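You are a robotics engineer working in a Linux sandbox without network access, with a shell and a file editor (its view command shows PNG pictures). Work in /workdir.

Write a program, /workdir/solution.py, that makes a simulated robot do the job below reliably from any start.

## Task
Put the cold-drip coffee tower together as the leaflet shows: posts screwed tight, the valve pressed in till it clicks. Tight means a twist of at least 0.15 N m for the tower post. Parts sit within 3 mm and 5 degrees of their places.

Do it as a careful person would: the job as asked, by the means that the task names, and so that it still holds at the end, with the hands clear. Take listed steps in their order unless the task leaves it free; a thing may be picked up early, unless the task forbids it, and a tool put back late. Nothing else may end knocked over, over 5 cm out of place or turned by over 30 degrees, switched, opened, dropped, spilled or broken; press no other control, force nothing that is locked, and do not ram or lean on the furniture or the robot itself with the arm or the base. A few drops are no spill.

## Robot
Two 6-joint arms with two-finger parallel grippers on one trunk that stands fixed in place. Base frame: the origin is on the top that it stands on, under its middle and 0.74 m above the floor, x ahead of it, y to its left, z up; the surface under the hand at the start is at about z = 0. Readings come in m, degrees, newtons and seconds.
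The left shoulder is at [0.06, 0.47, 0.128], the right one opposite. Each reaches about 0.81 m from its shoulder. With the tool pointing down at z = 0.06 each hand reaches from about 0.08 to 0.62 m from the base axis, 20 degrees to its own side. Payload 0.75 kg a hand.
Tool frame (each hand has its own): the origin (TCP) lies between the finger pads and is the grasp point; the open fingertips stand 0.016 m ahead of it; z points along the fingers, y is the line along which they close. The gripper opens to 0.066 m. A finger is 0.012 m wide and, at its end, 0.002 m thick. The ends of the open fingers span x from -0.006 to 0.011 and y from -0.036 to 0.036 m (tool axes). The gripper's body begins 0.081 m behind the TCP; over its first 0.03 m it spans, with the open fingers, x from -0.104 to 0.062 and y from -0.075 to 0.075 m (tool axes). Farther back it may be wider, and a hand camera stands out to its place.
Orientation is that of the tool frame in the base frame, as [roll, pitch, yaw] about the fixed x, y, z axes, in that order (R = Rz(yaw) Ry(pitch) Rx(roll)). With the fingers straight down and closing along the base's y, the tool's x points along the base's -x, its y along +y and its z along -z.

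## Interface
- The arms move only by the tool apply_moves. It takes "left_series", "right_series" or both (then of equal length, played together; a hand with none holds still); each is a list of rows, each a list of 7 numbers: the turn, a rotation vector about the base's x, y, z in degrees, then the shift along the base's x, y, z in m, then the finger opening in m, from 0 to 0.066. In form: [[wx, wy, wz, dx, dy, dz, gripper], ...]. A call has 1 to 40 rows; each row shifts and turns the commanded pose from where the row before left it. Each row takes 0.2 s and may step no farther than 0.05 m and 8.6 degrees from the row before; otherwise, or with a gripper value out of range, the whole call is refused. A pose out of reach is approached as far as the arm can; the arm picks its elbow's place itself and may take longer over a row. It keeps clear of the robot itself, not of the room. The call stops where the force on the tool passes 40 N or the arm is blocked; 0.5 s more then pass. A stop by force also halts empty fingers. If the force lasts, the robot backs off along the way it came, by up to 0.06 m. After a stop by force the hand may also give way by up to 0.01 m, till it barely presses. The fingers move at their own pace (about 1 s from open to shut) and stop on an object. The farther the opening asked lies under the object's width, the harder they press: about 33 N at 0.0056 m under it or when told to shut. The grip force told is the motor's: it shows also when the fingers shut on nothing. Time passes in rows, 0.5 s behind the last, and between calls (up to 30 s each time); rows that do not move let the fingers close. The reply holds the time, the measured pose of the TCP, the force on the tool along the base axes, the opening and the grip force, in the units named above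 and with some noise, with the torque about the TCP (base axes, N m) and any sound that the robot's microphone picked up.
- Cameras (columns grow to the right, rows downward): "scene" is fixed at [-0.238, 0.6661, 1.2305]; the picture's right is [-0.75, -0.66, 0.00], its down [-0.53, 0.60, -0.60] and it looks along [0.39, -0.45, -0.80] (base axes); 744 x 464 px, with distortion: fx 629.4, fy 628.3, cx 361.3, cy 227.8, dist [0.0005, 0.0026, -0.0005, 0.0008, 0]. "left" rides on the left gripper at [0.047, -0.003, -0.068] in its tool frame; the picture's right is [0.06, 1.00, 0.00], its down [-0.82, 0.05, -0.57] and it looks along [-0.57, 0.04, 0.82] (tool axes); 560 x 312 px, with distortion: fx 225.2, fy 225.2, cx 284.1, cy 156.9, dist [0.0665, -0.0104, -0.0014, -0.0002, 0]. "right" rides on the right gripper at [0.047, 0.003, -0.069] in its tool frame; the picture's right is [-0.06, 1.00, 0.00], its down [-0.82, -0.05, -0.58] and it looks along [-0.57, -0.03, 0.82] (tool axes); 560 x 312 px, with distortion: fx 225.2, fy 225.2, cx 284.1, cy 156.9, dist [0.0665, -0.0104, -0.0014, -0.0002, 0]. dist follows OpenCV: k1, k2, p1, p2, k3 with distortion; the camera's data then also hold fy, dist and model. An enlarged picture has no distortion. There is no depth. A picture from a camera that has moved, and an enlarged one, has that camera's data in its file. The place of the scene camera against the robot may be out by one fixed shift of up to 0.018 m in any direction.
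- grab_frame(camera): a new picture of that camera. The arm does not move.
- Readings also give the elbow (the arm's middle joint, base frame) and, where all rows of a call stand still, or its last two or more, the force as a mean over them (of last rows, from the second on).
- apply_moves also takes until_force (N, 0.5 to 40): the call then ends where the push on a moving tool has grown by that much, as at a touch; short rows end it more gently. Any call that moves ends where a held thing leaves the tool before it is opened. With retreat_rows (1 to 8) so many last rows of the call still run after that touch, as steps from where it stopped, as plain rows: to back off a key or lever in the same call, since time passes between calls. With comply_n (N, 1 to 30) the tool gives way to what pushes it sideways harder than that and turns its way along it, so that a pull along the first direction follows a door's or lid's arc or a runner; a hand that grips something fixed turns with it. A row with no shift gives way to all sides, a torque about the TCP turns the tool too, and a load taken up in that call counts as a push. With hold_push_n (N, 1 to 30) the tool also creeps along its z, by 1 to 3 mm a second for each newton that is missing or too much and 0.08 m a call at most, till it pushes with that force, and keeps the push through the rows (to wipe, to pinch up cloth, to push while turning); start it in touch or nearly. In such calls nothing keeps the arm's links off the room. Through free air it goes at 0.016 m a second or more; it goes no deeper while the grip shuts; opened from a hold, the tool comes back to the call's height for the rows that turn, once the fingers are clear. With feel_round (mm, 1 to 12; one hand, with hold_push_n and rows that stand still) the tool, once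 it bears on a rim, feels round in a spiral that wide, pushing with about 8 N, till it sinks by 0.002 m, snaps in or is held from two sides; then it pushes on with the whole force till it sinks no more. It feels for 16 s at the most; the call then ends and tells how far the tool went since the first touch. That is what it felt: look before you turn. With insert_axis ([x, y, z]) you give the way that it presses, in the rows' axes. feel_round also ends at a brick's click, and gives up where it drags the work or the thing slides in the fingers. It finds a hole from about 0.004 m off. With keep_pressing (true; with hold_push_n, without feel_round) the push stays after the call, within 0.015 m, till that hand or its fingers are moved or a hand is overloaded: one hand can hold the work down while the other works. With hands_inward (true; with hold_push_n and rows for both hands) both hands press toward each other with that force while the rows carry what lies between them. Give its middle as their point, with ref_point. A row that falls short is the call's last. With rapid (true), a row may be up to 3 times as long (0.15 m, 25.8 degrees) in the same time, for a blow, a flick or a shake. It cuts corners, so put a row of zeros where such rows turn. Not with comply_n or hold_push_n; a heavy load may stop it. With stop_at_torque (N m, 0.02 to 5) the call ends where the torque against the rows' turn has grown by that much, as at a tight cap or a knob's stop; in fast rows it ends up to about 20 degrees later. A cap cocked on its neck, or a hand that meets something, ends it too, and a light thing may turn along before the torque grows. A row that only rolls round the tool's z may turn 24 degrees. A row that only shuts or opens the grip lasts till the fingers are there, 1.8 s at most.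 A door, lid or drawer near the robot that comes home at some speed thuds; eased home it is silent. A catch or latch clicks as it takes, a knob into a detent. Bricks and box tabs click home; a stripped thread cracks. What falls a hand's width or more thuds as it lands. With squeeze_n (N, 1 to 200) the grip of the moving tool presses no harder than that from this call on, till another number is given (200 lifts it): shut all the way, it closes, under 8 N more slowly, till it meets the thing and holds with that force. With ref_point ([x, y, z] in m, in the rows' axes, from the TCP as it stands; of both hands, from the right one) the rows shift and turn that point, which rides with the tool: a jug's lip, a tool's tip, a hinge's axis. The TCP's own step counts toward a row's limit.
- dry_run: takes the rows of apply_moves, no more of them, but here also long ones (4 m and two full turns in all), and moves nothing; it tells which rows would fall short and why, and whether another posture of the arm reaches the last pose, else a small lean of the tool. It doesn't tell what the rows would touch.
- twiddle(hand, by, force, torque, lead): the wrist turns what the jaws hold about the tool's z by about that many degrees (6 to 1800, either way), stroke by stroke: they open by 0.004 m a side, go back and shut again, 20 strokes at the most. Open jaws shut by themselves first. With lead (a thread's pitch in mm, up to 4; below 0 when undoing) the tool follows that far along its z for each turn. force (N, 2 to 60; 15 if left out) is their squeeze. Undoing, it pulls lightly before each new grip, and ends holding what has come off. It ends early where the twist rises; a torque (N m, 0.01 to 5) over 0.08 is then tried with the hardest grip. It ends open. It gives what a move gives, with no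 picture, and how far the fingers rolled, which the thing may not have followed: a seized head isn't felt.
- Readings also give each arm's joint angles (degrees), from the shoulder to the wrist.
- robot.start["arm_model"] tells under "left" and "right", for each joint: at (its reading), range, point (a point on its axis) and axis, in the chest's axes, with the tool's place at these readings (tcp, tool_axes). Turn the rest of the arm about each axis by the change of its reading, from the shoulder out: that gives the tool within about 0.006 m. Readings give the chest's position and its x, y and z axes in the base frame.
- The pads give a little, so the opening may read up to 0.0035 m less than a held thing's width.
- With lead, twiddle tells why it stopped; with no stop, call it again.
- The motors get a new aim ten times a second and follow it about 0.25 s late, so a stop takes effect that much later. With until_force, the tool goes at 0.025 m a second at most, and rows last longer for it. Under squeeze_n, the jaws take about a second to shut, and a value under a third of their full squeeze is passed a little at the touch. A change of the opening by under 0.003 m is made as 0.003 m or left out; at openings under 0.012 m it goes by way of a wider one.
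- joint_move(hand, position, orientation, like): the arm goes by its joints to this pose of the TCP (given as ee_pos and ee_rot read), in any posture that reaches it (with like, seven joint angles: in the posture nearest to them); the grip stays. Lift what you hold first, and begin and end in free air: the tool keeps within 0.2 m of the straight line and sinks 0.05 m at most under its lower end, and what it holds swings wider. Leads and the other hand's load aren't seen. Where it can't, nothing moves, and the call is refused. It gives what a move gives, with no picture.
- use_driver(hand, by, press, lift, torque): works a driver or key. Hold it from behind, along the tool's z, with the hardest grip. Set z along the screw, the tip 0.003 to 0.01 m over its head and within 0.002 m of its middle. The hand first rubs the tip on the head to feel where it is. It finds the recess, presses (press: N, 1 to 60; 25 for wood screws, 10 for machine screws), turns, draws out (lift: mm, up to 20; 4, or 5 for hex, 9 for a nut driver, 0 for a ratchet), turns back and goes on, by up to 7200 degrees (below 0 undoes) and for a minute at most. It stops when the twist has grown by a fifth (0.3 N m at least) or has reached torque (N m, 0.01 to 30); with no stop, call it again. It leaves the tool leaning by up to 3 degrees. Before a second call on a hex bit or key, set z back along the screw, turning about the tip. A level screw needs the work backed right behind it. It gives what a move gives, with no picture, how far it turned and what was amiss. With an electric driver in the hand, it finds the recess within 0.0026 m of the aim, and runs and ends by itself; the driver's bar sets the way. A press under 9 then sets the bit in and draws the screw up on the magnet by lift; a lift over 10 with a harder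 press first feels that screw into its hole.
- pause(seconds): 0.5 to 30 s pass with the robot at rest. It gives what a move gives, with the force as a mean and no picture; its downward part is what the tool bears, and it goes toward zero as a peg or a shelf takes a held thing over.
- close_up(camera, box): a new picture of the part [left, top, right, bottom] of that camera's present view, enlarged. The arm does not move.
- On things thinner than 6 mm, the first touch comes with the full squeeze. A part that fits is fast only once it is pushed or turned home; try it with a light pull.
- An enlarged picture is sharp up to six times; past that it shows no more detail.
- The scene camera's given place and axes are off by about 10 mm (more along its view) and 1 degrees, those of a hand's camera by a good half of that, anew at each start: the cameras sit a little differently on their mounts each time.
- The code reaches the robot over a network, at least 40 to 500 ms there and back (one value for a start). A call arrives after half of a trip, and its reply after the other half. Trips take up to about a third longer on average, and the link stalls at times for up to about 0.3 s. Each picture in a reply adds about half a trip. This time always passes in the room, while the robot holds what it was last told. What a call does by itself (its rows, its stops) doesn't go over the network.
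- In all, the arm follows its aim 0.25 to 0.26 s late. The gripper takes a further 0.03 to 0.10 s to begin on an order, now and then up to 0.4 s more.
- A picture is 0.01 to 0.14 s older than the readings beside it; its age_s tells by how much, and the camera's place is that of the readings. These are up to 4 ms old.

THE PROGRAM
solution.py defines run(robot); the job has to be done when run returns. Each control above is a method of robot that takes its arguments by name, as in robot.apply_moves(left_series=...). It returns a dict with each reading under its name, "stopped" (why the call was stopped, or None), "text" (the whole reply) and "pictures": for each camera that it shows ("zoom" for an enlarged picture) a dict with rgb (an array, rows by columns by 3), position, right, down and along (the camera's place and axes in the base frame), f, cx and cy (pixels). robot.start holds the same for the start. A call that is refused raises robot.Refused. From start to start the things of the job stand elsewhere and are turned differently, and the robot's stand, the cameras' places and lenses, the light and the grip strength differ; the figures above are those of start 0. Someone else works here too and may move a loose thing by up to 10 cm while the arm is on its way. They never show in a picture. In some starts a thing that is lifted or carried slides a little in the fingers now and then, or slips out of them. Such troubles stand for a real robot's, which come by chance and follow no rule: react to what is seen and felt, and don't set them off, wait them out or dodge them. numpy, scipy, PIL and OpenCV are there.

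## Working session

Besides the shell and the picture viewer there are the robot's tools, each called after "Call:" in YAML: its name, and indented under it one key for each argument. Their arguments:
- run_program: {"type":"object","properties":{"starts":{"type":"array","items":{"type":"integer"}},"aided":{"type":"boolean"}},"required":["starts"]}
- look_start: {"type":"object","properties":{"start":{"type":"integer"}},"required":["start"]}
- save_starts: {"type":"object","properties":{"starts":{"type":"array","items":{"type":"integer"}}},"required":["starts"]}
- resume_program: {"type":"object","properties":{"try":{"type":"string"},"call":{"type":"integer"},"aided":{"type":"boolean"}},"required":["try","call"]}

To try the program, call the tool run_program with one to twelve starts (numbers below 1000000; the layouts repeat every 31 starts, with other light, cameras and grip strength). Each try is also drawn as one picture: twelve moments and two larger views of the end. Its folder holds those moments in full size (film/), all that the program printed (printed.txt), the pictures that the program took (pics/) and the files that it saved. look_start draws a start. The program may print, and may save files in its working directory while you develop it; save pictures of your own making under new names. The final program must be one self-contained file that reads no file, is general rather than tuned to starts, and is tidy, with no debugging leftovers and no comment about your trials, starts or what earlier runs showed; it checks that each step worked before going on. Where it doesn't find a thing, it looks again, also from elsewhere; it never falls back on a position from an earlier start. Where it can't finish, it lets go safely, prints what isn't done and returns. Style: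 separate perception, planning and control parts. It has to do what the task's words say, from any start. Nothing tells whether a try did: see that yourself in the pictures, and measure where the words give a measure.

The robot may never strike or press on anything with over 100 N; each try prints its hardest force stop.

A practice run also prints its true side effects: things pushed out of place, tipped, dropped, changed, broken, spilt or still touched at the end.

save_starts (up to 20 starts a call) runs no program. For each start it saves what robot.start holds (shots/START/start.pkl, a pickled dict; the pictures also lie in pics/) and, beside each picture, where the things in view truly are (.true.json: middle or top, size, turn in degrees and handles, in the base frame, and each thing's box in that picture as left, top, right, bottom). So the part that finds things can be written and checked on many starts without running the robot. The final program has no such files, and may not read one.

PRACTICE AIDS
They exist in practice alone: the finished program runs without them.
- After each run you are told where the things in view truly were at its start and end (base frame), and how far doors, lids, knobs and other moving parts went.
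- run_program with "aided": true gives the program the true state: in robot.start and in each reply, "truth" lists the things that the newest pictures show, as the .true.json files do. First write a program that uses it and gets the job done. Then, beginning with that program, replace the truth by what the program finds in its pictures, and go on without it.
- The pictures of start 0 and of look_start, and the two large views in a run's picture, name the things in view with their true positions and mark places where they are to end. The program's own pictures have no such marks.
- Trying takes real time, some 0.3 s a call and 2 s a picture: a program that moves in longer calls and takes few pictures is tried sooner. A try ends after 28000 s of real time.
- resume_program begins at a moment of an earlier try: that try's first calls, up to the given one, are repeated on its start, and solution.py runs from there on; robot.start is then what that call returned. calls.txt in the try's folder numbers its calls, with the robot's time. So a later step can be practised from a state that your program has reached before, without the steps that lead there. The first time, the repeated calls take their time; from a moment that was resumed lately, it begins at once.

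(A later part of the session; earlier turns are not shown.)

```bash
cd /workdir && cat src/00_head.py src/80_task.py
```

```text
"""Builds the cold-drip coffee tower with two arms.

The file has five parts:
  MODELS      the shapes of the parts and of the robot, and the arm's kinematics
  PERCEPTION  finds and follows the parts in pictures, and calibrates arms and cameras on them
  PLANNING    chooses hands, grasps, viewpoints and paths
  CONTROL     drives the soft arms to where they are wanted
  TASK        the leaflet's steps, each one checked and tried again where it failed

Lengths are in metres and angles in radians; shapes are written down in millimetres.
A pose is a 4 x 4 matrix. A nudge is a small shift and turn of a pose about its own origin.
"""
import functools
import itertools
import re
from dataclasses import dataclass, field

import cv2
import numpy as np
from scipy import linalg, ndimage
from scipy.optimize import linear_sum_assignment
from scipy.sparse import csgraph
from scipy.spatial import ConvexHull
from scipy.spatial.transform import Rotation

MM = 0.001
DEG = np.pi / 180
X, Y, Z = range(3)
UP = np.array([0.0, 0.0, 1.0])
HANDS = ("left", "right")
OTHER_HAND = {"left": "right", "right": "left"}


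class Trouble(Exception):
    """Something did not go as planned; the step may be tried again."""


# ======================================================================================
# MODELS
# ======================================================================================

def shift(x=0.0, y=0.0, z=0.0):
    """The pose (or stack of poses) of a pure shift."""
    pose = np.zeros(np.broadcast(x, y, z).shape + (4, 4)) + np.eye(4)
    pose[..., 0, 3], pose[..., 1, 3], pose[..., 2, 3] = x, y, z
    return pose


def turn(axis, angle):
    """The pose (or stack of poses) of a pure turn about X, Y or Z."""
    i, j = (axis + 1) % 3, (axis + 2) % 3
    pose = np.zeros(np.shape(angle) + (4, 4)) + np.eye(4)
    pose[..., i, i] = pose[..., j, j] = np.cos(angle)
    pose[..., j, i] = np.sin(angle)
    pose[..., i, j] = -np.sin(angle)
    return pose


def frame(rotation, position):
    pose = np.eye(4)
    pose[:3, :3], pose[:3, 3] = rotation, position
    return pose


def inverse(pose):
    result = np.zeros_like(pose)
    result[..., :3, :3] = np.swapaxes(pose[..., :3, :3], -1, -2)
    result[..., :3, 3:] = -result[..., :3, :3] @ pose[..., :3, 3:]
    result[..., 3, 3] = 1
    return result


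def carry(pose, points):
    """Points, given in a pose's axes, in the axes that the pose is given in."""
    return points @ np.swapaxes(pose[..., :3, :3], -1, -2) + pose[..., None, :3, 3]


def nudged(pose, nudge):
    spin = cv2.Rodrigues(np.array(nudge[3:], float))[0]
    return frame(spin @ pose[:3, :3], pose[:3, 3] + nudge[:3])


def nudge_between(start, end, axis_only=False):
    """The nudge from one pose to another; with axis_only, a spin about their z is left out."""
    if axis_only:
        normal = cross_matrix(start[:3, Z]) @ end[:3, Z]
        spin = unit(normal) * np.arctan2(length(normal), start[:3, Z] @ end[:3, Z])
    else:
        spin = cv2.Rodrigues(end[:3, :3] @ start[:3, :3].T)[0].ravel()
    return np.concatenate([end[:3, 3] - start[:3, 3], spin])


def cross_matrix(v):
    return np.array([[0, -v[2], v[1]], [v[2], 0, -v[0]], [-v[1], v[0], 0]])


def length(vectors):
    return np.sqrt(np.sum(np.square(vectors), axis=-1))


def unit(vectors):
    return vectors / np.maximum(length(vectors), 1e-12)[..., None]


def tilt_of(pose):
    """The angle between a pose's z and straight up."""
    return np.arccos(np.clip(pose[..., Z, Z], -1, 1))


def midpoints(count):
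    return (np.arange(count) + 0.5) / count


# ======================================================================================
# TASK
# ======================================================================================

@dataclass(frozen=True)
class Step:
    """A line of the leaflet, in millimetres: a part goes onto its support, and in by `depth`."""
    shape: Shape
    support: Shape
    at: tuple
    depth: float
    drops: tuple = (0,)
    fastening: float = 0    # how much of the way is made by screwing or pressing
    twist: float = 0        # the degrees by which it is started on its thread


STEPS = [
    Step(CARAFE, BASE, (0, 0, 24), 6),
    Step(FUNNEL, CARAFE, (0, 0, 65), 7),
    Step(DARK_SHELF, BASE, (0, 0, 124), 22),
    *(Step(POST, BASE, (x, y, 136), 10, fastening=5, twist=30) for x, y in STUDS),
    Step(CUP, DARK_SHELF, (0, 0, -6), 18),
    Step(STONE, CUP, (0, 0, 21.5), 52.5, (0, 4, 8, 13, 18)),
    Step(DISH, CUP, (0, 0, 67), 7),
    Step(PALE_SHELF, BASE, (0, 0, 222), 14),
    Step(VALVE, PALE_SHELF, (0, 0, -12), 24, fastening=3),
    Step(FLASK, VALVE, (0, 0, 29), 11),
    Step(LID, FLASK, (0, 0, 72), 8),
]
FURNITURE = [LEAFLET, RACK, BLOCK]


class Scout:
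    """Gets to know the table, and finds again what has moved."""
    SWEEP = [(0.3, 0), (0.3, -0.3), (0.5, 0), (0.5, -0.3), (0.15, -0.2), (0.3, 0.25), (0.15, 0.2), (0.55, 0.2), (0.3, -0.5)]

    def __init__(self, world, hands):
        self.world, self.hands = world, hands

    def turn_of(self, name):
        """Gets the other arm out of the way, and returns the named hand."""
        self.hands[OTHER_HAND[name]].park()
        return self.hands[name]

    def fold_arms(self):
        eye = self.world.mount("scene")[:3, 3]
        points = np.array(list(itertools.product(np.linspace(0.1, 0.55, 8), np.linspace(-0.5, 0.4, 12), (0, 0.1))))
        for hand in self.hands.values():
            hand.parking = parking(hand.name, eye, points, 1.0 + 3 * (np.abs(points[:, Y]) < 0.15))[0]
            hand.arm.take_over()
            hand.arm.follow([at_waist(FOLDED[0], hand.arm.q[WAIST]), hand.parking], 0.2)

    def survey(self, base):
        """Finds all things, and calibrates the arms and the cameras on them."""
        world = self.world
        self.fold_arms()
        shots = [world.panorama()]
        world.find(shots)
        if not base.known:
            self.search()
        if not base.known:
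            raise Trouble("the base can't be found")
        for hand in self.hands.values():
            inward = -1 if hand.name == "left" else 1
            targets = [(carry(world.pose(base), 0.06 * UP[None])[0], 0.3)] * 3
            targets += [(SHOULDERS[hand.name] * [1, 1, 0] + turn(Z, inward * waist * DEG)[:3, X] * 0.34, 0.38)
                        for waist in (80, 45, 5)]
            seen_from = []
            for target, distance in targets:
                if shot := self.turn_of(hand.name).look_from_afar(target, distance, seen_from):
                    shots.append(shot)
                    world.observe_fingers(shot)
                    world.review(shot, [base])
                    world.estimate.solve(1)
        world.confirm(shots)
        world.find(shots[:0:-1] + shots[:1])
        world.estimate.solve()

    def views(self, target, distance, count, points=None):
        """Shots of a place by the empty hands, the nearer hand first, each from a new posture."""
        for name in sorted(HANDS, key=lambda name: length(SHOULDERS[name] - target)):
            seen_from = []
            while count and len(seen_from) < 2 and not self.hands[name].held:
                if not (shot := self.turn_of(name).look_from_afar(target, distance, seen_from, points)):
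                    break
                count -= 1
                yield shot

    def loose_parts(self):
        return [thing for thing in self.world.placed() if thing.bearer is None and thing.shape not in FURNITURE]

    def missing(self):
        return [thing for thing in self.world.lost() if thing.shape not in FURNITURE]

    def take_stock(self):
        """Checks from the scene camera that the loose parts are still where they were."""
        world = self.world
        for hand in self.hands.values():
            if not hand.held:
                hand.park()
        for thing in self.loose_parts():
            world.loosen_on_table(thing, 2)
        for thing, verdict in world.review(world.panorama()).items():
            if verdict is False and thing.bearer is None:
                world.loosen_on_table(thing, 8)
                if world.look("scene", [thing])[1][thing] is False:
                    world.lose(thing)

    def _searching_views(self):
        for hand in self.hands.values():
            hand.park()
        places = [thing.last_seen * [1, 1, 0] for thing in self.missing() if thing.last_seen is not None]
        for place in places:
            yield self.world.photograph("scene", place + 0.13 * np.array(list(itertools.product((-1, 1), (-1, 1), (0, 1)))))
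        yield self.world.panorama()
        for place in places:
            yield from self.views(place, 0.3, 2)
        colours = [thing.shape.colour for thing in self.missing()]
        for place in [self.world.centre(thing) for thing in self.loose_parts() if thing.shape.colour in colours]:
            yield from self.views(place, 0.25, 1)
        for place in self.SWEEP:
            yield from self.views(np.array([*place, 0]), 0.3, 1)

    def search(self):
        """Looks for the missing parts: where they were last seen, at the parts that look alike, then all over."""
        world, shots, views = self.world, [], self._searching_views()
        while self.missing() and (shot := next(views, None)):
            shots.insert(0, shot)
            if shot.name in HANDS:
                world.confirm(shots[:1], [thing for thing in self.loose_parts() if thing.shape is not BASE])
            wanted = self.missing()
            world.find(shots[:1])
            for thing in wanted:
                if thing.known:
                    shots[:0] = self.views(world.centre(thing), 0.27, 1)
                    world.confirm(shots[:2], [thing])


class Builder:
    """Puts the tower together, step by step."""
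    ATTEMPTS = 9

    def __init__(self, robot):
        self.world = World(Link(robot), [BASE, *FURNITURE, *(step.shape for step in STEPS)])
        self.hands = {name: Hand(self.world, name) for name in HANDS}
        self.scout = Scout(self.world, self.hands)
        self.base = self.world.things[0]
        self.parts = {}         # the thing that was chosen for each step
        self.done = []
        self.failures = []
        self.errand = None

    def room_of(self, name, *but):
        return Room(self.world, name, but, self.hands[OTHER_HAND[name]].parking)

    def loaded_hand(self):
        return next((hand for hand in self.hands.values() if hand.held), None)

    def seat_of(self, step):
        support = next(thing for thing in self.world.things if thing.shape is step.support)
        return Seat(support, shift(*np.array(step.at) * MM + step.fastening * MM * UP), (step.depth - step.fastening) * MM,
                    tuple(drop * MM for drop in step.drops), step.twist * DEG, step.fastening * MM)

    def build(self):
        self.scout.survey(self.base)
        for step in STEPS:
            self.install(step)
            self.done.append(step)

    def install(self, step):
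        """Works at a step till it is done; each attempt goes on from how things are then."""
        self.world.link.clicks = 0
        for attempt in range(self.ATTEMPTS):
            try:
                self.world.sum_up()
                if attempt:
                    self.recover(step)
                if self.is_placed(step) or self.place(step):
                    return self.fasten(step) if step.fastening else None
            except Trouble as trouble:
                print(f"{step.shape.name}: {trouble}")
                self.failures += [self.errand] if self.errand else []
        raise Trouble(f"the {step.shape.name} could not be put in its place")

    def is_placed(self, step):
        return step in self.parts and self.parts[step].seated

    def recover(self, step):
        """Gets the hands clear and looks how things are."""
        for hand in self.hands.values():
            hand.recover()
        self.scout.take_stock()
        thing, seat = self.parts.get(step), self.seat_of(step)
        if thing and not thing.known and self.base.known:
            last_seen = thing.last_seen
            if length((last_seen - seat.pose(self.world)[:3, 3])[:2]) < 0.04 and not self.check(thing, seat):
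                thing.last_seen = last_seen

    def place(self, step):
        """Brings the step's part to its seat, or only to a better place on the table; tells which."""
        world, hand = self.world, self.loaded_hand()
        if not hand or not self.base.known:
            self.scout.search()
        if not self.base.known:
            raise Trouble("the base can't be found")
        if not hand:
            hand = self.fetch(step)
        elif self.failures.count(self.errand) > 1:
            self.put_down(step)
            return False
        thing, seat = self.errand.thing, self.errand.seat
        if not seat.support:
            hand.put_down(seat)
            return False
        world.loosen_on_table(self.base, 1)
        hand.insert(seat, hand.bring(seat, self.overhead()))
        if seat.twist:
            hand.swing(shift(*seat.pose(world)[:3, 3]), -seat.twist)
            thing.turned = seat.twist
        hand.let_go()
        if not self.check(thing, seat, hand):
            raise Trouble(f"the {step.shape.name} has not stayed in its place")
        return True

    def fetch(self, step):
        """Picks up a part for the step; returns the hand that holds it."""
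        self.errand, seat = None, self.seat_of(step)
        things = [thing for thing in self.scout.loose_parts() if thing.shape is step.shape]
        if not things:
            raise Trouble(f"the {step.shape.name} can't be found")
        errands = [Dispatcher(self.world, {name: self.room_of(name, thing) for name in HANDS}, step.shape, seat)
                   .errand(thing, self.failures) for thing in things]
        errand = min(errands, key=lambda errand: errand.cost)
        if not np.isfinite(errand.cost):
            raise Trouble(f"no hand can bring the {step.shape.name} to its place")
        self.errand, self.parts[step] = errand, errand.thing
        hand = self.scout.turn_of(errand.hand)
        hand.take(errand.thing, errand.grasp)
        hand.rise(0.04)
        hand.inspect()
        return hand

    def put_down(self, step):
        """Sets the held part down wherever that can be done."""
        hand = self.loaded_hand()
        rooms = {name: self.room_of(name, hand.held) for name in HANDS}
        ways = Dispatcher(self.world, rooms, step.shape, self.seat_of(step)).ways_down(hand.held, hand.grasp)
        if not ways:
            raise Trouble(f"there is no place to put the {step.shape.name} down")
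        hand.put_down(ways[(self.failures.count(self.errand) - 2) % len(ways)])

    def overhead(self):
        tower = [thing for thing in self.world.placed() if self.world.root(thing) is self.base]
        return max(self.world.pose(thing)[Z, 3] + thing.shape.height for thing in tower) + 0.015

    def check(self, thing, seat, hand=None):
        """Looks whether a thing is in its seat. If not, it counts as loose from here on, or as lost."""
        world, shots, seen = self.world, [], False
        usual = doubt(1.5, 2 + seat.proud / MM / 2, 2.5, 1.5)

        def expect():
            world.assume(thing, shift(z=-seat.proud / 2) @ seat.pose(world), usual, seat.support)

        expect()
        shots += [hand.look(thing)[0]] if hand else []
        shots.append(world.look("scene", [thing])[0])
        more = self.scout.views(world.centre(thing), 0.22, 3, carry(world.pose(thing), thing.shape.skin))
        while True:
            seen = any([world.observe(shot, thing) for shot in shots]) or world.look_harder(shots, thing, usual)
            if seen and seat.takes(world, thing):
                break
            if not (shot := next(more, None)):
                world.assume_loose(thing, world.pose(thing), 3) if seen else world.lose(thing)
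                return False
            expect()
            world.review(shot)
            shots.insert(0, shot)
        if not seat.proud:
            world.assume(thing, seat.pose(world), doubt(0.7, 0.3, 0.3, 0.4), seat.support)
            for shot in shots:
                world.observe(shot, thing)
        return True

    def fasten(self, step):
        """Screws or presses the step's part home, and checks that it is."""
        world, thing, seat = self.world, self.parts[step], self.seat_of(step)
        self.errand = None
        hand = self.screw(thing) if step.shape is POST else self.press(thing)
        world.loosen_on_table(self.base, 2)
        if not self.check(thing, seat, hand):
            raise Trouble(f"the {step.shape.name} has come out of its place")
        home = shift(z=-seat.proud) @ seat.pose(world)
        if world.pose(thing)[Z, 3] - home[Z, 3] > 3 * MM:
            raise Trouble(f"the {step.shape.name} is not home")
        world.assume(thing, home, doubt(0.3, 0.3, 0.3, 0.4), seat.support)

    def screw(self, post):
        axis = shift(*self.world.pose(post)[:3, 3])
        strokes = {name: best_stroke(self.room_of(name), axis) for name in HANDS}
        name = min(HANDS, key=lambda name: strokes[name].cost)
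        if not np.isfinite(strokes[name].cost):
            raise Trouble("no hand can turn the post")
        self.scout.turn_of(name).screw(post, strokes[name])
        return self.hands[name]

    def press(self, valve):
        if self.world.link.clicks:
            return None
        floor = 0.029 * UP
        pokes = {name: best_poke(self.room_of(name), carry(self.world.pose(valve), floor[None])[0]) for name in HANDS}
        name = min(HANDS, key=lambda name: pokes[name][0])
        if not np.isfinite(pokes[name][0]):
            raise Trouble("no hand can press the valve")
        self.scout.turn_of(name).press(valve, floor, pokes[name][1])
        if not self.world.link.clicks:
            raise Trouble("the valve has not clicked")
        return self.hands[name]

    def finish(self):
        """Lets go of what is still held, and gets the hands clear."""
        for hand in self.hands.values():
            hand.recover()
            if hand.held:
                self.put_down(STEPS[len(self.done)])
            hand.park()


def run(robot):
    builder = Builder(robot)
    for work in (builder.build, builder.finish):
        try:
            work()
        except Trouble as trouble:
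            print(f"Stopped: {trouble}.")
    left = [step.shape.name for step in STEPS if step not in builder.done]
    print("Not done: " + ", ".join(left) + "." if left else "The tower is built.")
```

```bash
cd /workdir && cat src/70_control.py src/75_hand.py
```

```text
# ======================================================================================
# CONTROL
# ======================================================================================

class Interrupted(Trouble):
    """The robot ended a move early."""


class Lag:
    """How far each joint stays behind its command: droop under weight, plus friction either way.

    A small Kalman filter per joint corrects both terms from every move in free air.
    """
    DROOP = np.array([0, -2.9, -0.9, 0, -9.0, 0]) * DEG
    FRICTION = np.array([0.15, 0.3, 0.36, 0.06, 0.1, 0.03]) * DEG
    LOADED_FRICTION = np.array([0, 1.45, 0, 0, 0, 0]) * DEG
    NOISE = 0.14 * DEG

    def __init__(self, hand):
        self.hand = hand
        self.correction = np.zeros((6, 2))
        self.spread = np.array([np.diag([0.4 * DEG, 0.3 * friction + 0.02 * DEG]) ** 2 for friction in self.FRICTION])

    def at(self, q, sides):
        levers = gravity_levers(link_poses(self.hand, q))
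        friction = self.FRICTION + self.LOADED_FRICTION * np.abs(levers) + self.correction[:, 1]
        return self.DROOP * levers + self.correction[:, 0] + sides * np.maximum(friction, 0)

    def learn(self, q, sides, aim, travel):
        self.spread[:, 0, 0] += (0.07 * DEG) ** 2 + (0.1 * DEG) ** 2 * min(travel / (10 * DEG), 9)
        self.spread[:, 1, 1] += (0.03 * self.FRICTION) ** 2
        weights = np.stack([np.ones(6), sides], axis=1)
        pull = np.einsum("jab,jb->ja", self.spread, weights)
        gain = pull / (np.sum(pull * weights, axis=1) + self.NOISE ** 2)[:, None]
        self.correction += gain * np.clip(aim - q - self.at(q, sides), -DEG, DEG)[:, None]
        self.spread -= gain[:, :, None] * pull[:, None, :]


class Arm:
    """Moves one arm along paths of joint readings, and works its gripper."""
    REVERSAL = 0.04 * DEG

    def __init__(self, link, hand):
        self.link, self.hand = link, hand
        self.lag = Lag(hand)
        self.sides = np.zeros(6)
        self.grip = FULLY_OPEN
        self.aim = self.q

    @property
    def q(self):
        return self.link.joints(self.hand)

    @property
    def opening(self):
        return self.link.opening(self.hand)

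    @property
    def push(self):
        """The force with which the tool presses down; the joints' friction adds up to 5 N."""
        return self.link.reading[self.hand + "_force"][Z]

    @property
    def twist(self):
        """The torque with which the wrist rolls forward."""
        return -self.link.tool(self.hand)[:3, Z] @ self.link.reading[self.hand + "_ft_torque"]

    def take_over(self):
        """Gives the arm one absolute command, so that its commanded pose is known from here on."""
        aim = self.q + self.lag.at(self.q, 0)
        tool = tool_pose(self.hand, aim)
        angles = Rotation.from_matrix(tool[:3, :3]).as_euler("xyz", degrees=True)
        self.link.call("joint_move", hand=self.hand, position=tool[:3, 3].tolist(), orientation=angles.tolist())
        self.aim, self.sides = aim, np.zeros(6)

    def follow(self, legs, speed, free=True):
        """Moves along each leg's waypoints, easing at its end. A move that may touch something is not `free`."""
        q = start = self.q
        aims = []
        for leg in legs:
            for target in self._timed(np.vstack([q, leg]), speed):
                self.sides = np.clip(self.sides + (target - q) / self.REVERSAL, -1, 1)
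                aims.append(target + self.lag.at(target, self.sides))
                q = target
        self.command(aims + aims[-1:])
        if free:
            self.lag.learn(self.q, self.sides, self.aim, np.abs(q - start)[:WRIST_ROLL].max())

    def strain_toward(self, q):
        """Moves the aim on by a small step, without easing off first."""
        self.command([q + self.lag.at(q, self.sides)] * 2)

    def roll(self, angle):
        """Turns the wrist alone, which may go faster than other turns."""
        count = int(abs(angle) / (20 * DEG)) + 1
        shares = np.minimum(np.arange(1, count + 2) / count, 1)
        self.command(self.aim + np.outer(shares * angle, np.eye(6)[WRIST_ROLL]), row_turn=21 * DEG)

        """Works the fingers, with the joints' springs slack so that the arm leans on nothing."""
        self.grip, self.sides = float(np.clip(opening, 0, FULLY_OPEN)), np.zeros(6)
        self.command([self.q + self.lag.at(self.q, self.sides)] * 3)

    def command(self, aims, row_turn=8.5 * DEG):
        """Sends one row for each aim."""
        aims = np.clip(aims, JOINT_RANGE[:, 0] + 1.5 * DEG, JOINT_RANGE[:, 1] - 0.5 * DEG)
        tools = tool_pose(self.hand, np.vstack([self.aim, aims]))
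        rows = []
        for before, after in zip(tools, tools[1:]):
            step = nudge_between(before, after) * (not np.array_equal(before, after))
            count = int(max(length(step[:3]) / 0.049, length(step[3:]) / row_turn)) + 1
            rows += [[*(step[3:] / DEG / count).tolist(), *(step[:3] / count).tolist(), self.grip]] * count
        self.aim = aims[-1]
        for first in range(0, len(rows), 40):
            reply = self.link.call("apply_moves", **{self.hand + "_series": rows[first:first + 40]})
            if reply["stopped"] or "out of reach" in reply["text"]:
                self.aim, self.sides = self.q, np.zeros(6)
                raise Interrupted(reply["stopped"] or "a pose was out of reach")

    def _timed(self, path, speed):
        """The path cut into rows of 0.2 s, starting and ending gently."""
        fine = np.vstack([path[:1]] + [np.linspace(a, b, int(np.abs(b - a).max() / (4 * DEG)) + 2)[1:]
                                       for a, b in zip(path, path[1:])])
        tools = tool_pose(self.hand, fine)
        steps = np.array([nudge_between(a, b) for a, b in zip(tools, tools[1:])])
        travel = np.max([length(steps[:, :3]), 0.3 * length(steps[:, 3:]),
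                         0.25 * np.abs(np.diff(fine, axis=0)).max(axis=1)], axis=0)
        reached = np.concatenate([[0], np.cumsum(travel + 1e-9)])
        count = int(reached[-1] / (0.2 * speed)) + 1
        count += min(count - 1, 3)
        pace = np.minimum(np.minimum(np.arange(count), np.arange(count)[::-1]) + 1, 4)
        marks = reached[-1] * np.cumsum(pace) / pace.sum()
        return np.stack([np.interp(marks, reached, joint) for joint in fine.T], axis=1)


class Link:
    """The connection to the robot; it keeps the newest readings."""

    def __init__(self, robot):
        self.robot, self.reading = robot, robot.start
        self.clicks = 0

    def call(self, control, **arguments):
        try:
            reply = getattr(self.robot, control)(**arguments)
        except self.robot.Refused as refusal:
            raise Trouble(f"{control} was refused: {refusal}") from refusal
        if "clock" in reply:
            self.reading = reply
            self.clicks += bool(re.search("heard:.*(snap|click)", reply["text"]))
        return reply

    def close_up(self, camera, box):
        return self.call("close_up", camera=camera, box=box)["pictures"]["zoom"]

    def opening(self, hand):
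        return self.reading[hand + "_gripper_width"]

    def tool(self, hand):
        rotation = Rotation.from_euler("xyz", self.reading[hand + "_ee_rot"], degrees=True)
        return frame(rotation.as_matrix(), self.reading[hand + "_ee_pos"])

    def joints(self, hand):
        """The joint angles, worked out from the tool's pose, which is read more finely."""
        mirror = np.array([-1, 1, 1, -1, 1, -1]) if hand == "left" else 1
        coarse = np.delete(self.reading[hand + "_joint angles"], 2) * DEG * mirror
        fine = joints_for(hand, self.tool(hand))
        return fine if np.all(np.abs(fine - coarse) < DEG) else coarse


class Hand:
    """One arm at work: it moves by the world's calibration and keeps the world up to date."""
    IN_GRIP = np.array([2 * MM, 0.7 * MM, 2 * MM, 2 * DEG, 4 * DEG, 2 * DEG])
    TOUCH, HARD_PUSH = 8.0, 34.0
    TIGHT = 0.2
    SHUT = 3 * MM
    TRIALS = np.array([(0, 0), (0, 0), (2, 0), (-1, 1.7), (-1, -1.7), (1.5, 2.6), (-3, 0), (1.5, -2.6)]) * MM

    def __init__(self, world, name):
        self.world, self.name = world, name
        self.arm, self.flaws = Arm(world.link, name), world.flaws[name]
        self.grasp = None
        self.parking = at_waist(FOLDED[1], 0)

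    @property
    def tool(self):
        return self.world.tool(self.name)

    @property
    def held(self):
        return self.world.held_by(self.name)

    @property
    def parked(self):
        return np.abs(self.arm.q - self.parking).max() < 3 * DEG

    def room(self, *but, caution=1):
        return Room(self.world, self.name, but, caution=caution)

    # Moving

    def travel(self, q, margin=20 * MM):
        """Goes to a posture by a free path."""
        load = self.held and (self.held.shape, self.held.local)
        self.arm.follow(route(self.room(), self.arm.q, q, self.arm.opening, load, margin), 0.2)

    def travel_to(self, tool):
        self.travel(self.flaws.readings(tool))

    def glide(self, tool, speed=0.06, free=True):
        """Moves the tool in a straight line."""
        nudge = nudge_between(self.tool, tool)
        count = int(max(length(nudge[:3]) / 0.015, length(nudge[3:]) / (5 * DEG))) + 1
        self.follow(nudged_many(self.tool, np.outer(np.arange(1, count + 1) / count, nudge)), speed, free)

    def follow(self, tools, speed, free):
        q = self.flaws.readings(tools)
        steps = np.abs(np.diff(q, axis=0, prepend=self.arm.q[None]))
        if not np.all((q > JOINT_RANGE[:, 0]) & (q < JOINT_RANGE[:, 1]) & (steps < 60 * DEG)):
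            raise Trouble(f"the {self.name} arm can't go straight on")
        self.arm.follow([q], speed, free)

    def settle(self, tool, within=0.7 * MM):
        """Glides to a pose and corrects what is left over."""
        for _ in range(5):
            self.glide(tool)
            error = nudge_between(self.tool, tool)
            if length(error[:2]) < within and abs(error[Z]) < 2.5 * MM and length(error[3:]) < 0.5 * DEG:
                return

    def rise(self, height):
        """Goes straight up, by the height or as far as the arm reaches."""
        tools = shift(z=np.linspace(height, 0, 8, endpoint=False)) @ self.tool
        within_reach = tools[np.isfinite(strain(self.flaws.readings(tools)))]
        if len(within_reach):
            self.glide(within_reach[0], 0.08)

    def swing(self, axis, angle):
        """Turns the hand about the z of a pose."""
        if length(nudge_between(axis @ turn(Y, np.pi), self.tool, True)[3:]) < 3 * DEG:
            self.arm.roll(-angle)
        else:
            spins = np.linspace(0, angle, int(abs(angle) / (4 * DEG)) + 2)[1:]
            self.follow(axis @ turn(Z, spins) @ inverse(axis) @ self.tool, 0.2, False)

    def park(self):
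        if not self.parked:
            self.travel(self.parking)

    def recover(self):
        """Gets the hand clear after a trouble; a thing that has left the fingers counts as lost."""
        if self.arm.grip == 0:
            self.arm.set_grip(0)
            if self.held and self.arm.opening < self.SHUT:
                self.world.lose(self.held)
            elif not self.held and self.arm.opening > self.SHUT:
                self.arm.set_grip(self.arm.opening + 0.01)
        if self.tool[Z, 3] < 0.36 and not self.parked:
            self.rise(0.05)

    # Looking

    def look(self, *things, around=()):
        """Looks at the things past the fingertips; returns the shot and the verdicts."""
        tips = carry(self.tool, np.array([[0, -0.5, 0], [0, 0.5, 0]]) * (self.arm.opening + 0.02) + FINGERTIP * UP)
        return self.world.look(self.name, things, [tips, *around])

    def look_from_afar(self, target, distance, seen_from, points=None):
        """Photographs the target from a posture unlike those listed, and lists that too; None if there is none."""
        blockers = [(thing.shape, self.world.pose(thing)) for thing in self.world.placed()
                    if thing.shape.distance(carry(inverse(self.world.pose(thing)), target[None]))[0] > 0.03]
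        q = viewpoint(self.room(), target, distance, blockers + FIXTURES, seen_from)
        if q is None:
            return None
        self.travel(q, Room.FAR)
        seen_from.append(q)
        return self.world.photograph(self.name, points)

    # Taking and letting go

    def sight(self, thing):
        """Makes sure that a thing is still where it was; else it counts as lost."""
        self.world.loosen_on_table(self.world.root(thing), 1.5 if thing.seated else 4)
        shot, verdicts = self.look(thing)
        if not verdicts[thing] and not self.world.look("scene", [thing])[1][thing]:
            self.world.lose(thing)
            raise Trouble(f"the {thing.shape.name} is not where it was")
        return shot

    def reach(self, thing, grasp, pose):
        """Brings the open fingers round a thing, looking twice on the way. `pose` gives the thing's spin."""
        def pinching():
            return nudged(pose, nudge_between(pose, self.world.pose(thing), thing.shape.round)) @ grasp.tool

        self.arm.set_grip(grasp.opening)
        standoffs = pinching() @ shift(z=-STANDOFF * np.array([2.4, 2, 1.6, 1.3, 1]))
        self.travel_to(standoffs[np.argmax(np.isfinite(self.room().cost(standoffs, grasp.opening)))])
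        self.world.observe_fingers(self.sight(thing))
        self.settle(pinching() @ shift(z=-STANDOFF), 1.5 * MM)
        self.sight(thing)
        if not np.isfinite(way_costs(self.room(thing, caution=0.5), pinching()[None], grasp.opening, True)[0]):
            raise Trouble(f"there is no room to take the {thing.shape.name} this way")
        self.settle(pinching() @ shift(z=-0.016))
        self.glide(pinching(), 0.04, free=False)
        if self.arm.push > self.TOUCH or length(nudge_between(self.tool, pinching())[:3]) > 6 * MM:
            self.glide(self.tool @ shift(z=-STANDOFF))
            raise Trouble(f"the fingers met something on the way to the {thing.shape.name}")

    def take(self, thing, grasp):
        world = self.world
        self.reach(thing, grasp, levelled(thing.shape, world.pose(thing)))
        self.pinch(thing, grasp)
        pose = world.pose(thing)
        aside = carry(inverse(self.tool) @ pose, grasp.point[None])[0, Y]
        world.assume(thing, shift(*-aside * self.tool[:3, Y]) @ pose, self.IN_GRIP, self.name, grasp.point)
        self.grasp = grasp

    def pinch(self, thing, grasp):
        self.arm.set_grip(0)
        if not self.has(grasp):
            self.arm.set_grip(grasp.opening)
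            self.glide(self.tool @ shift(z=-STANDOFF))
            raise Trouble(f"the fingers missed the {thing.shape.name}")

    def has(self, grasp):
        return -4.5 * MM < self.arm.opening - grasp.width < 2 * MM

    def inspect(self):
        """Finds out how the held thing lies in the fingers now."""
        world, thing = self.world, self.held
        if self.arm.opening < self.SHUT:
            raise Trouble(f"the {thing.shape.name} has slipped out")
        world.loosen(thing, self.IN_GRIP)
        shot, verdicts = self.look(thing)
        if verdicts[thing] or world.look_harder([shot], thing, self.IN_GRIP):
            return
        shot, verdicts = world.look("scene", [thing])
        if not verdicts[thing] and not world.look_harder([shot], thing, self.IN_GRIP):
            raise Trouble(f"the {thing.shape.name} can't be made out in the hand")

    def let_go(self):
        thing = self.held
        self.arm.set_grip(max(self.grasp.release, self.arm.opening + 6 * MM))
        self.world.assume_loose(thing, self.world.pose(thing), 6, spin=6)
        self.rise(0.05)

    # Setting down

    def aim(self, goal, height):
        """The tool pose that brings the held thing to a height over its goal."""
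        pose = self.world.pose(self.held)
        nudge = nudge_between(pose, shift(z=height) @ goal, self.held.shape.round)
        return nudged(pose, nudge) @ inverse(self.held.local)

    def height_over(self, goal):
        return self.world.pose(self.held)[Z, 3] - goal[Z, 3]

    def bring(self, seat, overhead):
        """Carries the held thing to well over its seat; returns the height at which it is to be let go."""
        world, thing = self.world, self.held
        for goal in placements(self.room(caution=0.4), thing, self.grasp, seat.pose(world), seat)[:4]:
            heights = np.linspace(max(overhead - goal[Z, 3], seat.depth + 0.02), seat.depth + 0.01, 8)
            tools = shift(z=heights) @ goal @ inverse(thing.local)
            try:
                self.travel_to(tools[np.argmax(strain(self.flaws.readings(tools)) < 1)])
            except Interrupted:
                raise
            except Trouble:
                continue
            return goal[Z, 3] - seat.pose(world)[Z, 3]
        raise Trouble(f"the {thing.shape.name} can't be set down as it is held")

    def insert(self, seat, drop):
        """Lines the held thing up with its seat and lowers it; where it catches, tries a little to the side."""
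        world, thing, tower = self.world, self.held, self.world.root(seat.support)
        self.inspect()
        if self.height_over(seat.pose(world)) > seat.depth + 0.03:
            self.glide(self.aim(seat.pose(world), self.height_over(seat.pose(world))))
        for aside in self.TRIALS:
            self.glide(self.aim(seat.pose(world), seat.depth + 8 * MM))
            self.inspect()
            world.look("scene", [thing, seat.support])
            goal = shift(*aside) @ seat.pose(world)
            self.settle(self.aim(goal, seat.depth + 3 * MM), 0.5 * MM)
            self.lower(goal, seat.depth, drop or -seat.proud - 0.015)
            self.inspect()
            if seat.takes(world, thing, drop):
                return
            self.rise(seat.depth + 4 * MM - self.height_over(goal))
            world.loosen_on_table(tower, 1.5)
        raise Trouble(f"the {thing.shape.name} doesn't go into its place")

    def put_down(self, rest):
        """Sets the held thing on the table, by feel."""
        self.bring(rest, 0.07)
        self.settle(self.aim(rest.local, 0.03), 2 * MM)
        self.lower(rest.local, 0, -0.02)
        self.let_go()

    def lower(self, goal, depth, until):
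        """Lowers the held thing in short steps, till it is at this height or something bears it."""
        wanted = self.height_over(goal)
        while wanted > until:
            wanted = max(wanted - (8 * MM if 10 * MM < wanted < depth - 4 * MM else 3 * MM), until)
            self.glide(self.aim(goal, wanted), 0.03, free=False)
            if self.arm.push > self.TOUCH:
                return

    # Fastening

    def screw(self, post, stroke):
        """Turns a post down, stroke by stroke, till its thread has run out and the wrist has felt it tight."""
        def axis():
            return shift(*self.world.pose(post)[:3, 3])

        self.reach(post, stroke.entry, axis())
        self.glide(axis() @ stroke.grasp.tool)
        lean, limit = stroke.grasp.lean * DEG, max(post.turned, THREAD) + 400 * DEG
        spin, firm = 0.0, 0
        while post.turned < THREAD + 70 * DEG + lean or (firm < 2 and post.turned < limit):
            self.swing(axis(), stroke.back - spin)
            self.world.loosen(post, doubt(0.2, 1, 0.2, 1))
            self.sight(post)
            self.settle(axis() @ turn(Z, stroke.back) @ stroke.grasp.tool)
            self.pinch(post, stroke.grasp)
            sweep = min(stroke.sweep, max(THREAD - post.turned, 0) + 45 * DEG)
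            firm += self.wind(post, axis(), sweep, self.TIGHT * np.cos(lean))
            spin = stroke.back - sweep
            self.arm.set_grip(stroke.grasp.opening)
        self.swing(axis(), -spin)
        self.glide(axis() @ stroke.entry.tool)
        self.glide(self.tool @ shift(z=-STANDOFF))
        if not firm:
            raise Trouble("the post doesn't get tight")

    def wind(self, post, axis, sweep, tight):
        """Turns a pinched post, briskly while it runs free; tells whether it was felt to be tight."""
        firm = False
        while sweep > 0:
            piece = min(sweep, np.clip(THREAD - 40 * DEG - post.turned, 15 * DEG, 110 * DEG))
            self.swing(axis, -piece)
            sweep, post.turned = sweep - piece, post.turned + piece
            firm |= post.turned > THREAD - 45 * DEG and self.arm.twist > tight
        return firm

    def press(self, thing, point, tool):
        """Presses on a point of a thing with the shut fingers, ever harder, till a click is heard."""
        link = self.world.link
        self.arm.set_grip(0)
        self.travel_to(shift(z=0.03) @ tool)
        self.world.loosen(thing, doubt(1, 1.5, 1, 1))
        self.sight(thing)
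        tool = frame(tool[:3, :3], carry(self.world.pose(thing), point[None])[0]) @ shift(*-POKE_POINT)
        self.settle(shift(z=0.014) @ tool)
        self.glide(shift(z=0.006) @ tool, 0.03, free=False)
        clicks, depth = link.clicks, -0.004
        while link.clicks == clicks and self.arm.push < self.HARD_PUSH and depth < 0.07:
            self.arm.strain_toward(self.flaws.readings(shift(z=-depth) @ tool))
            depth += np.interp(self.arm.push, (15, self.HARD_PUSH), (2.5 * MM, 1 * MM))
        self.rise(0.04)
```

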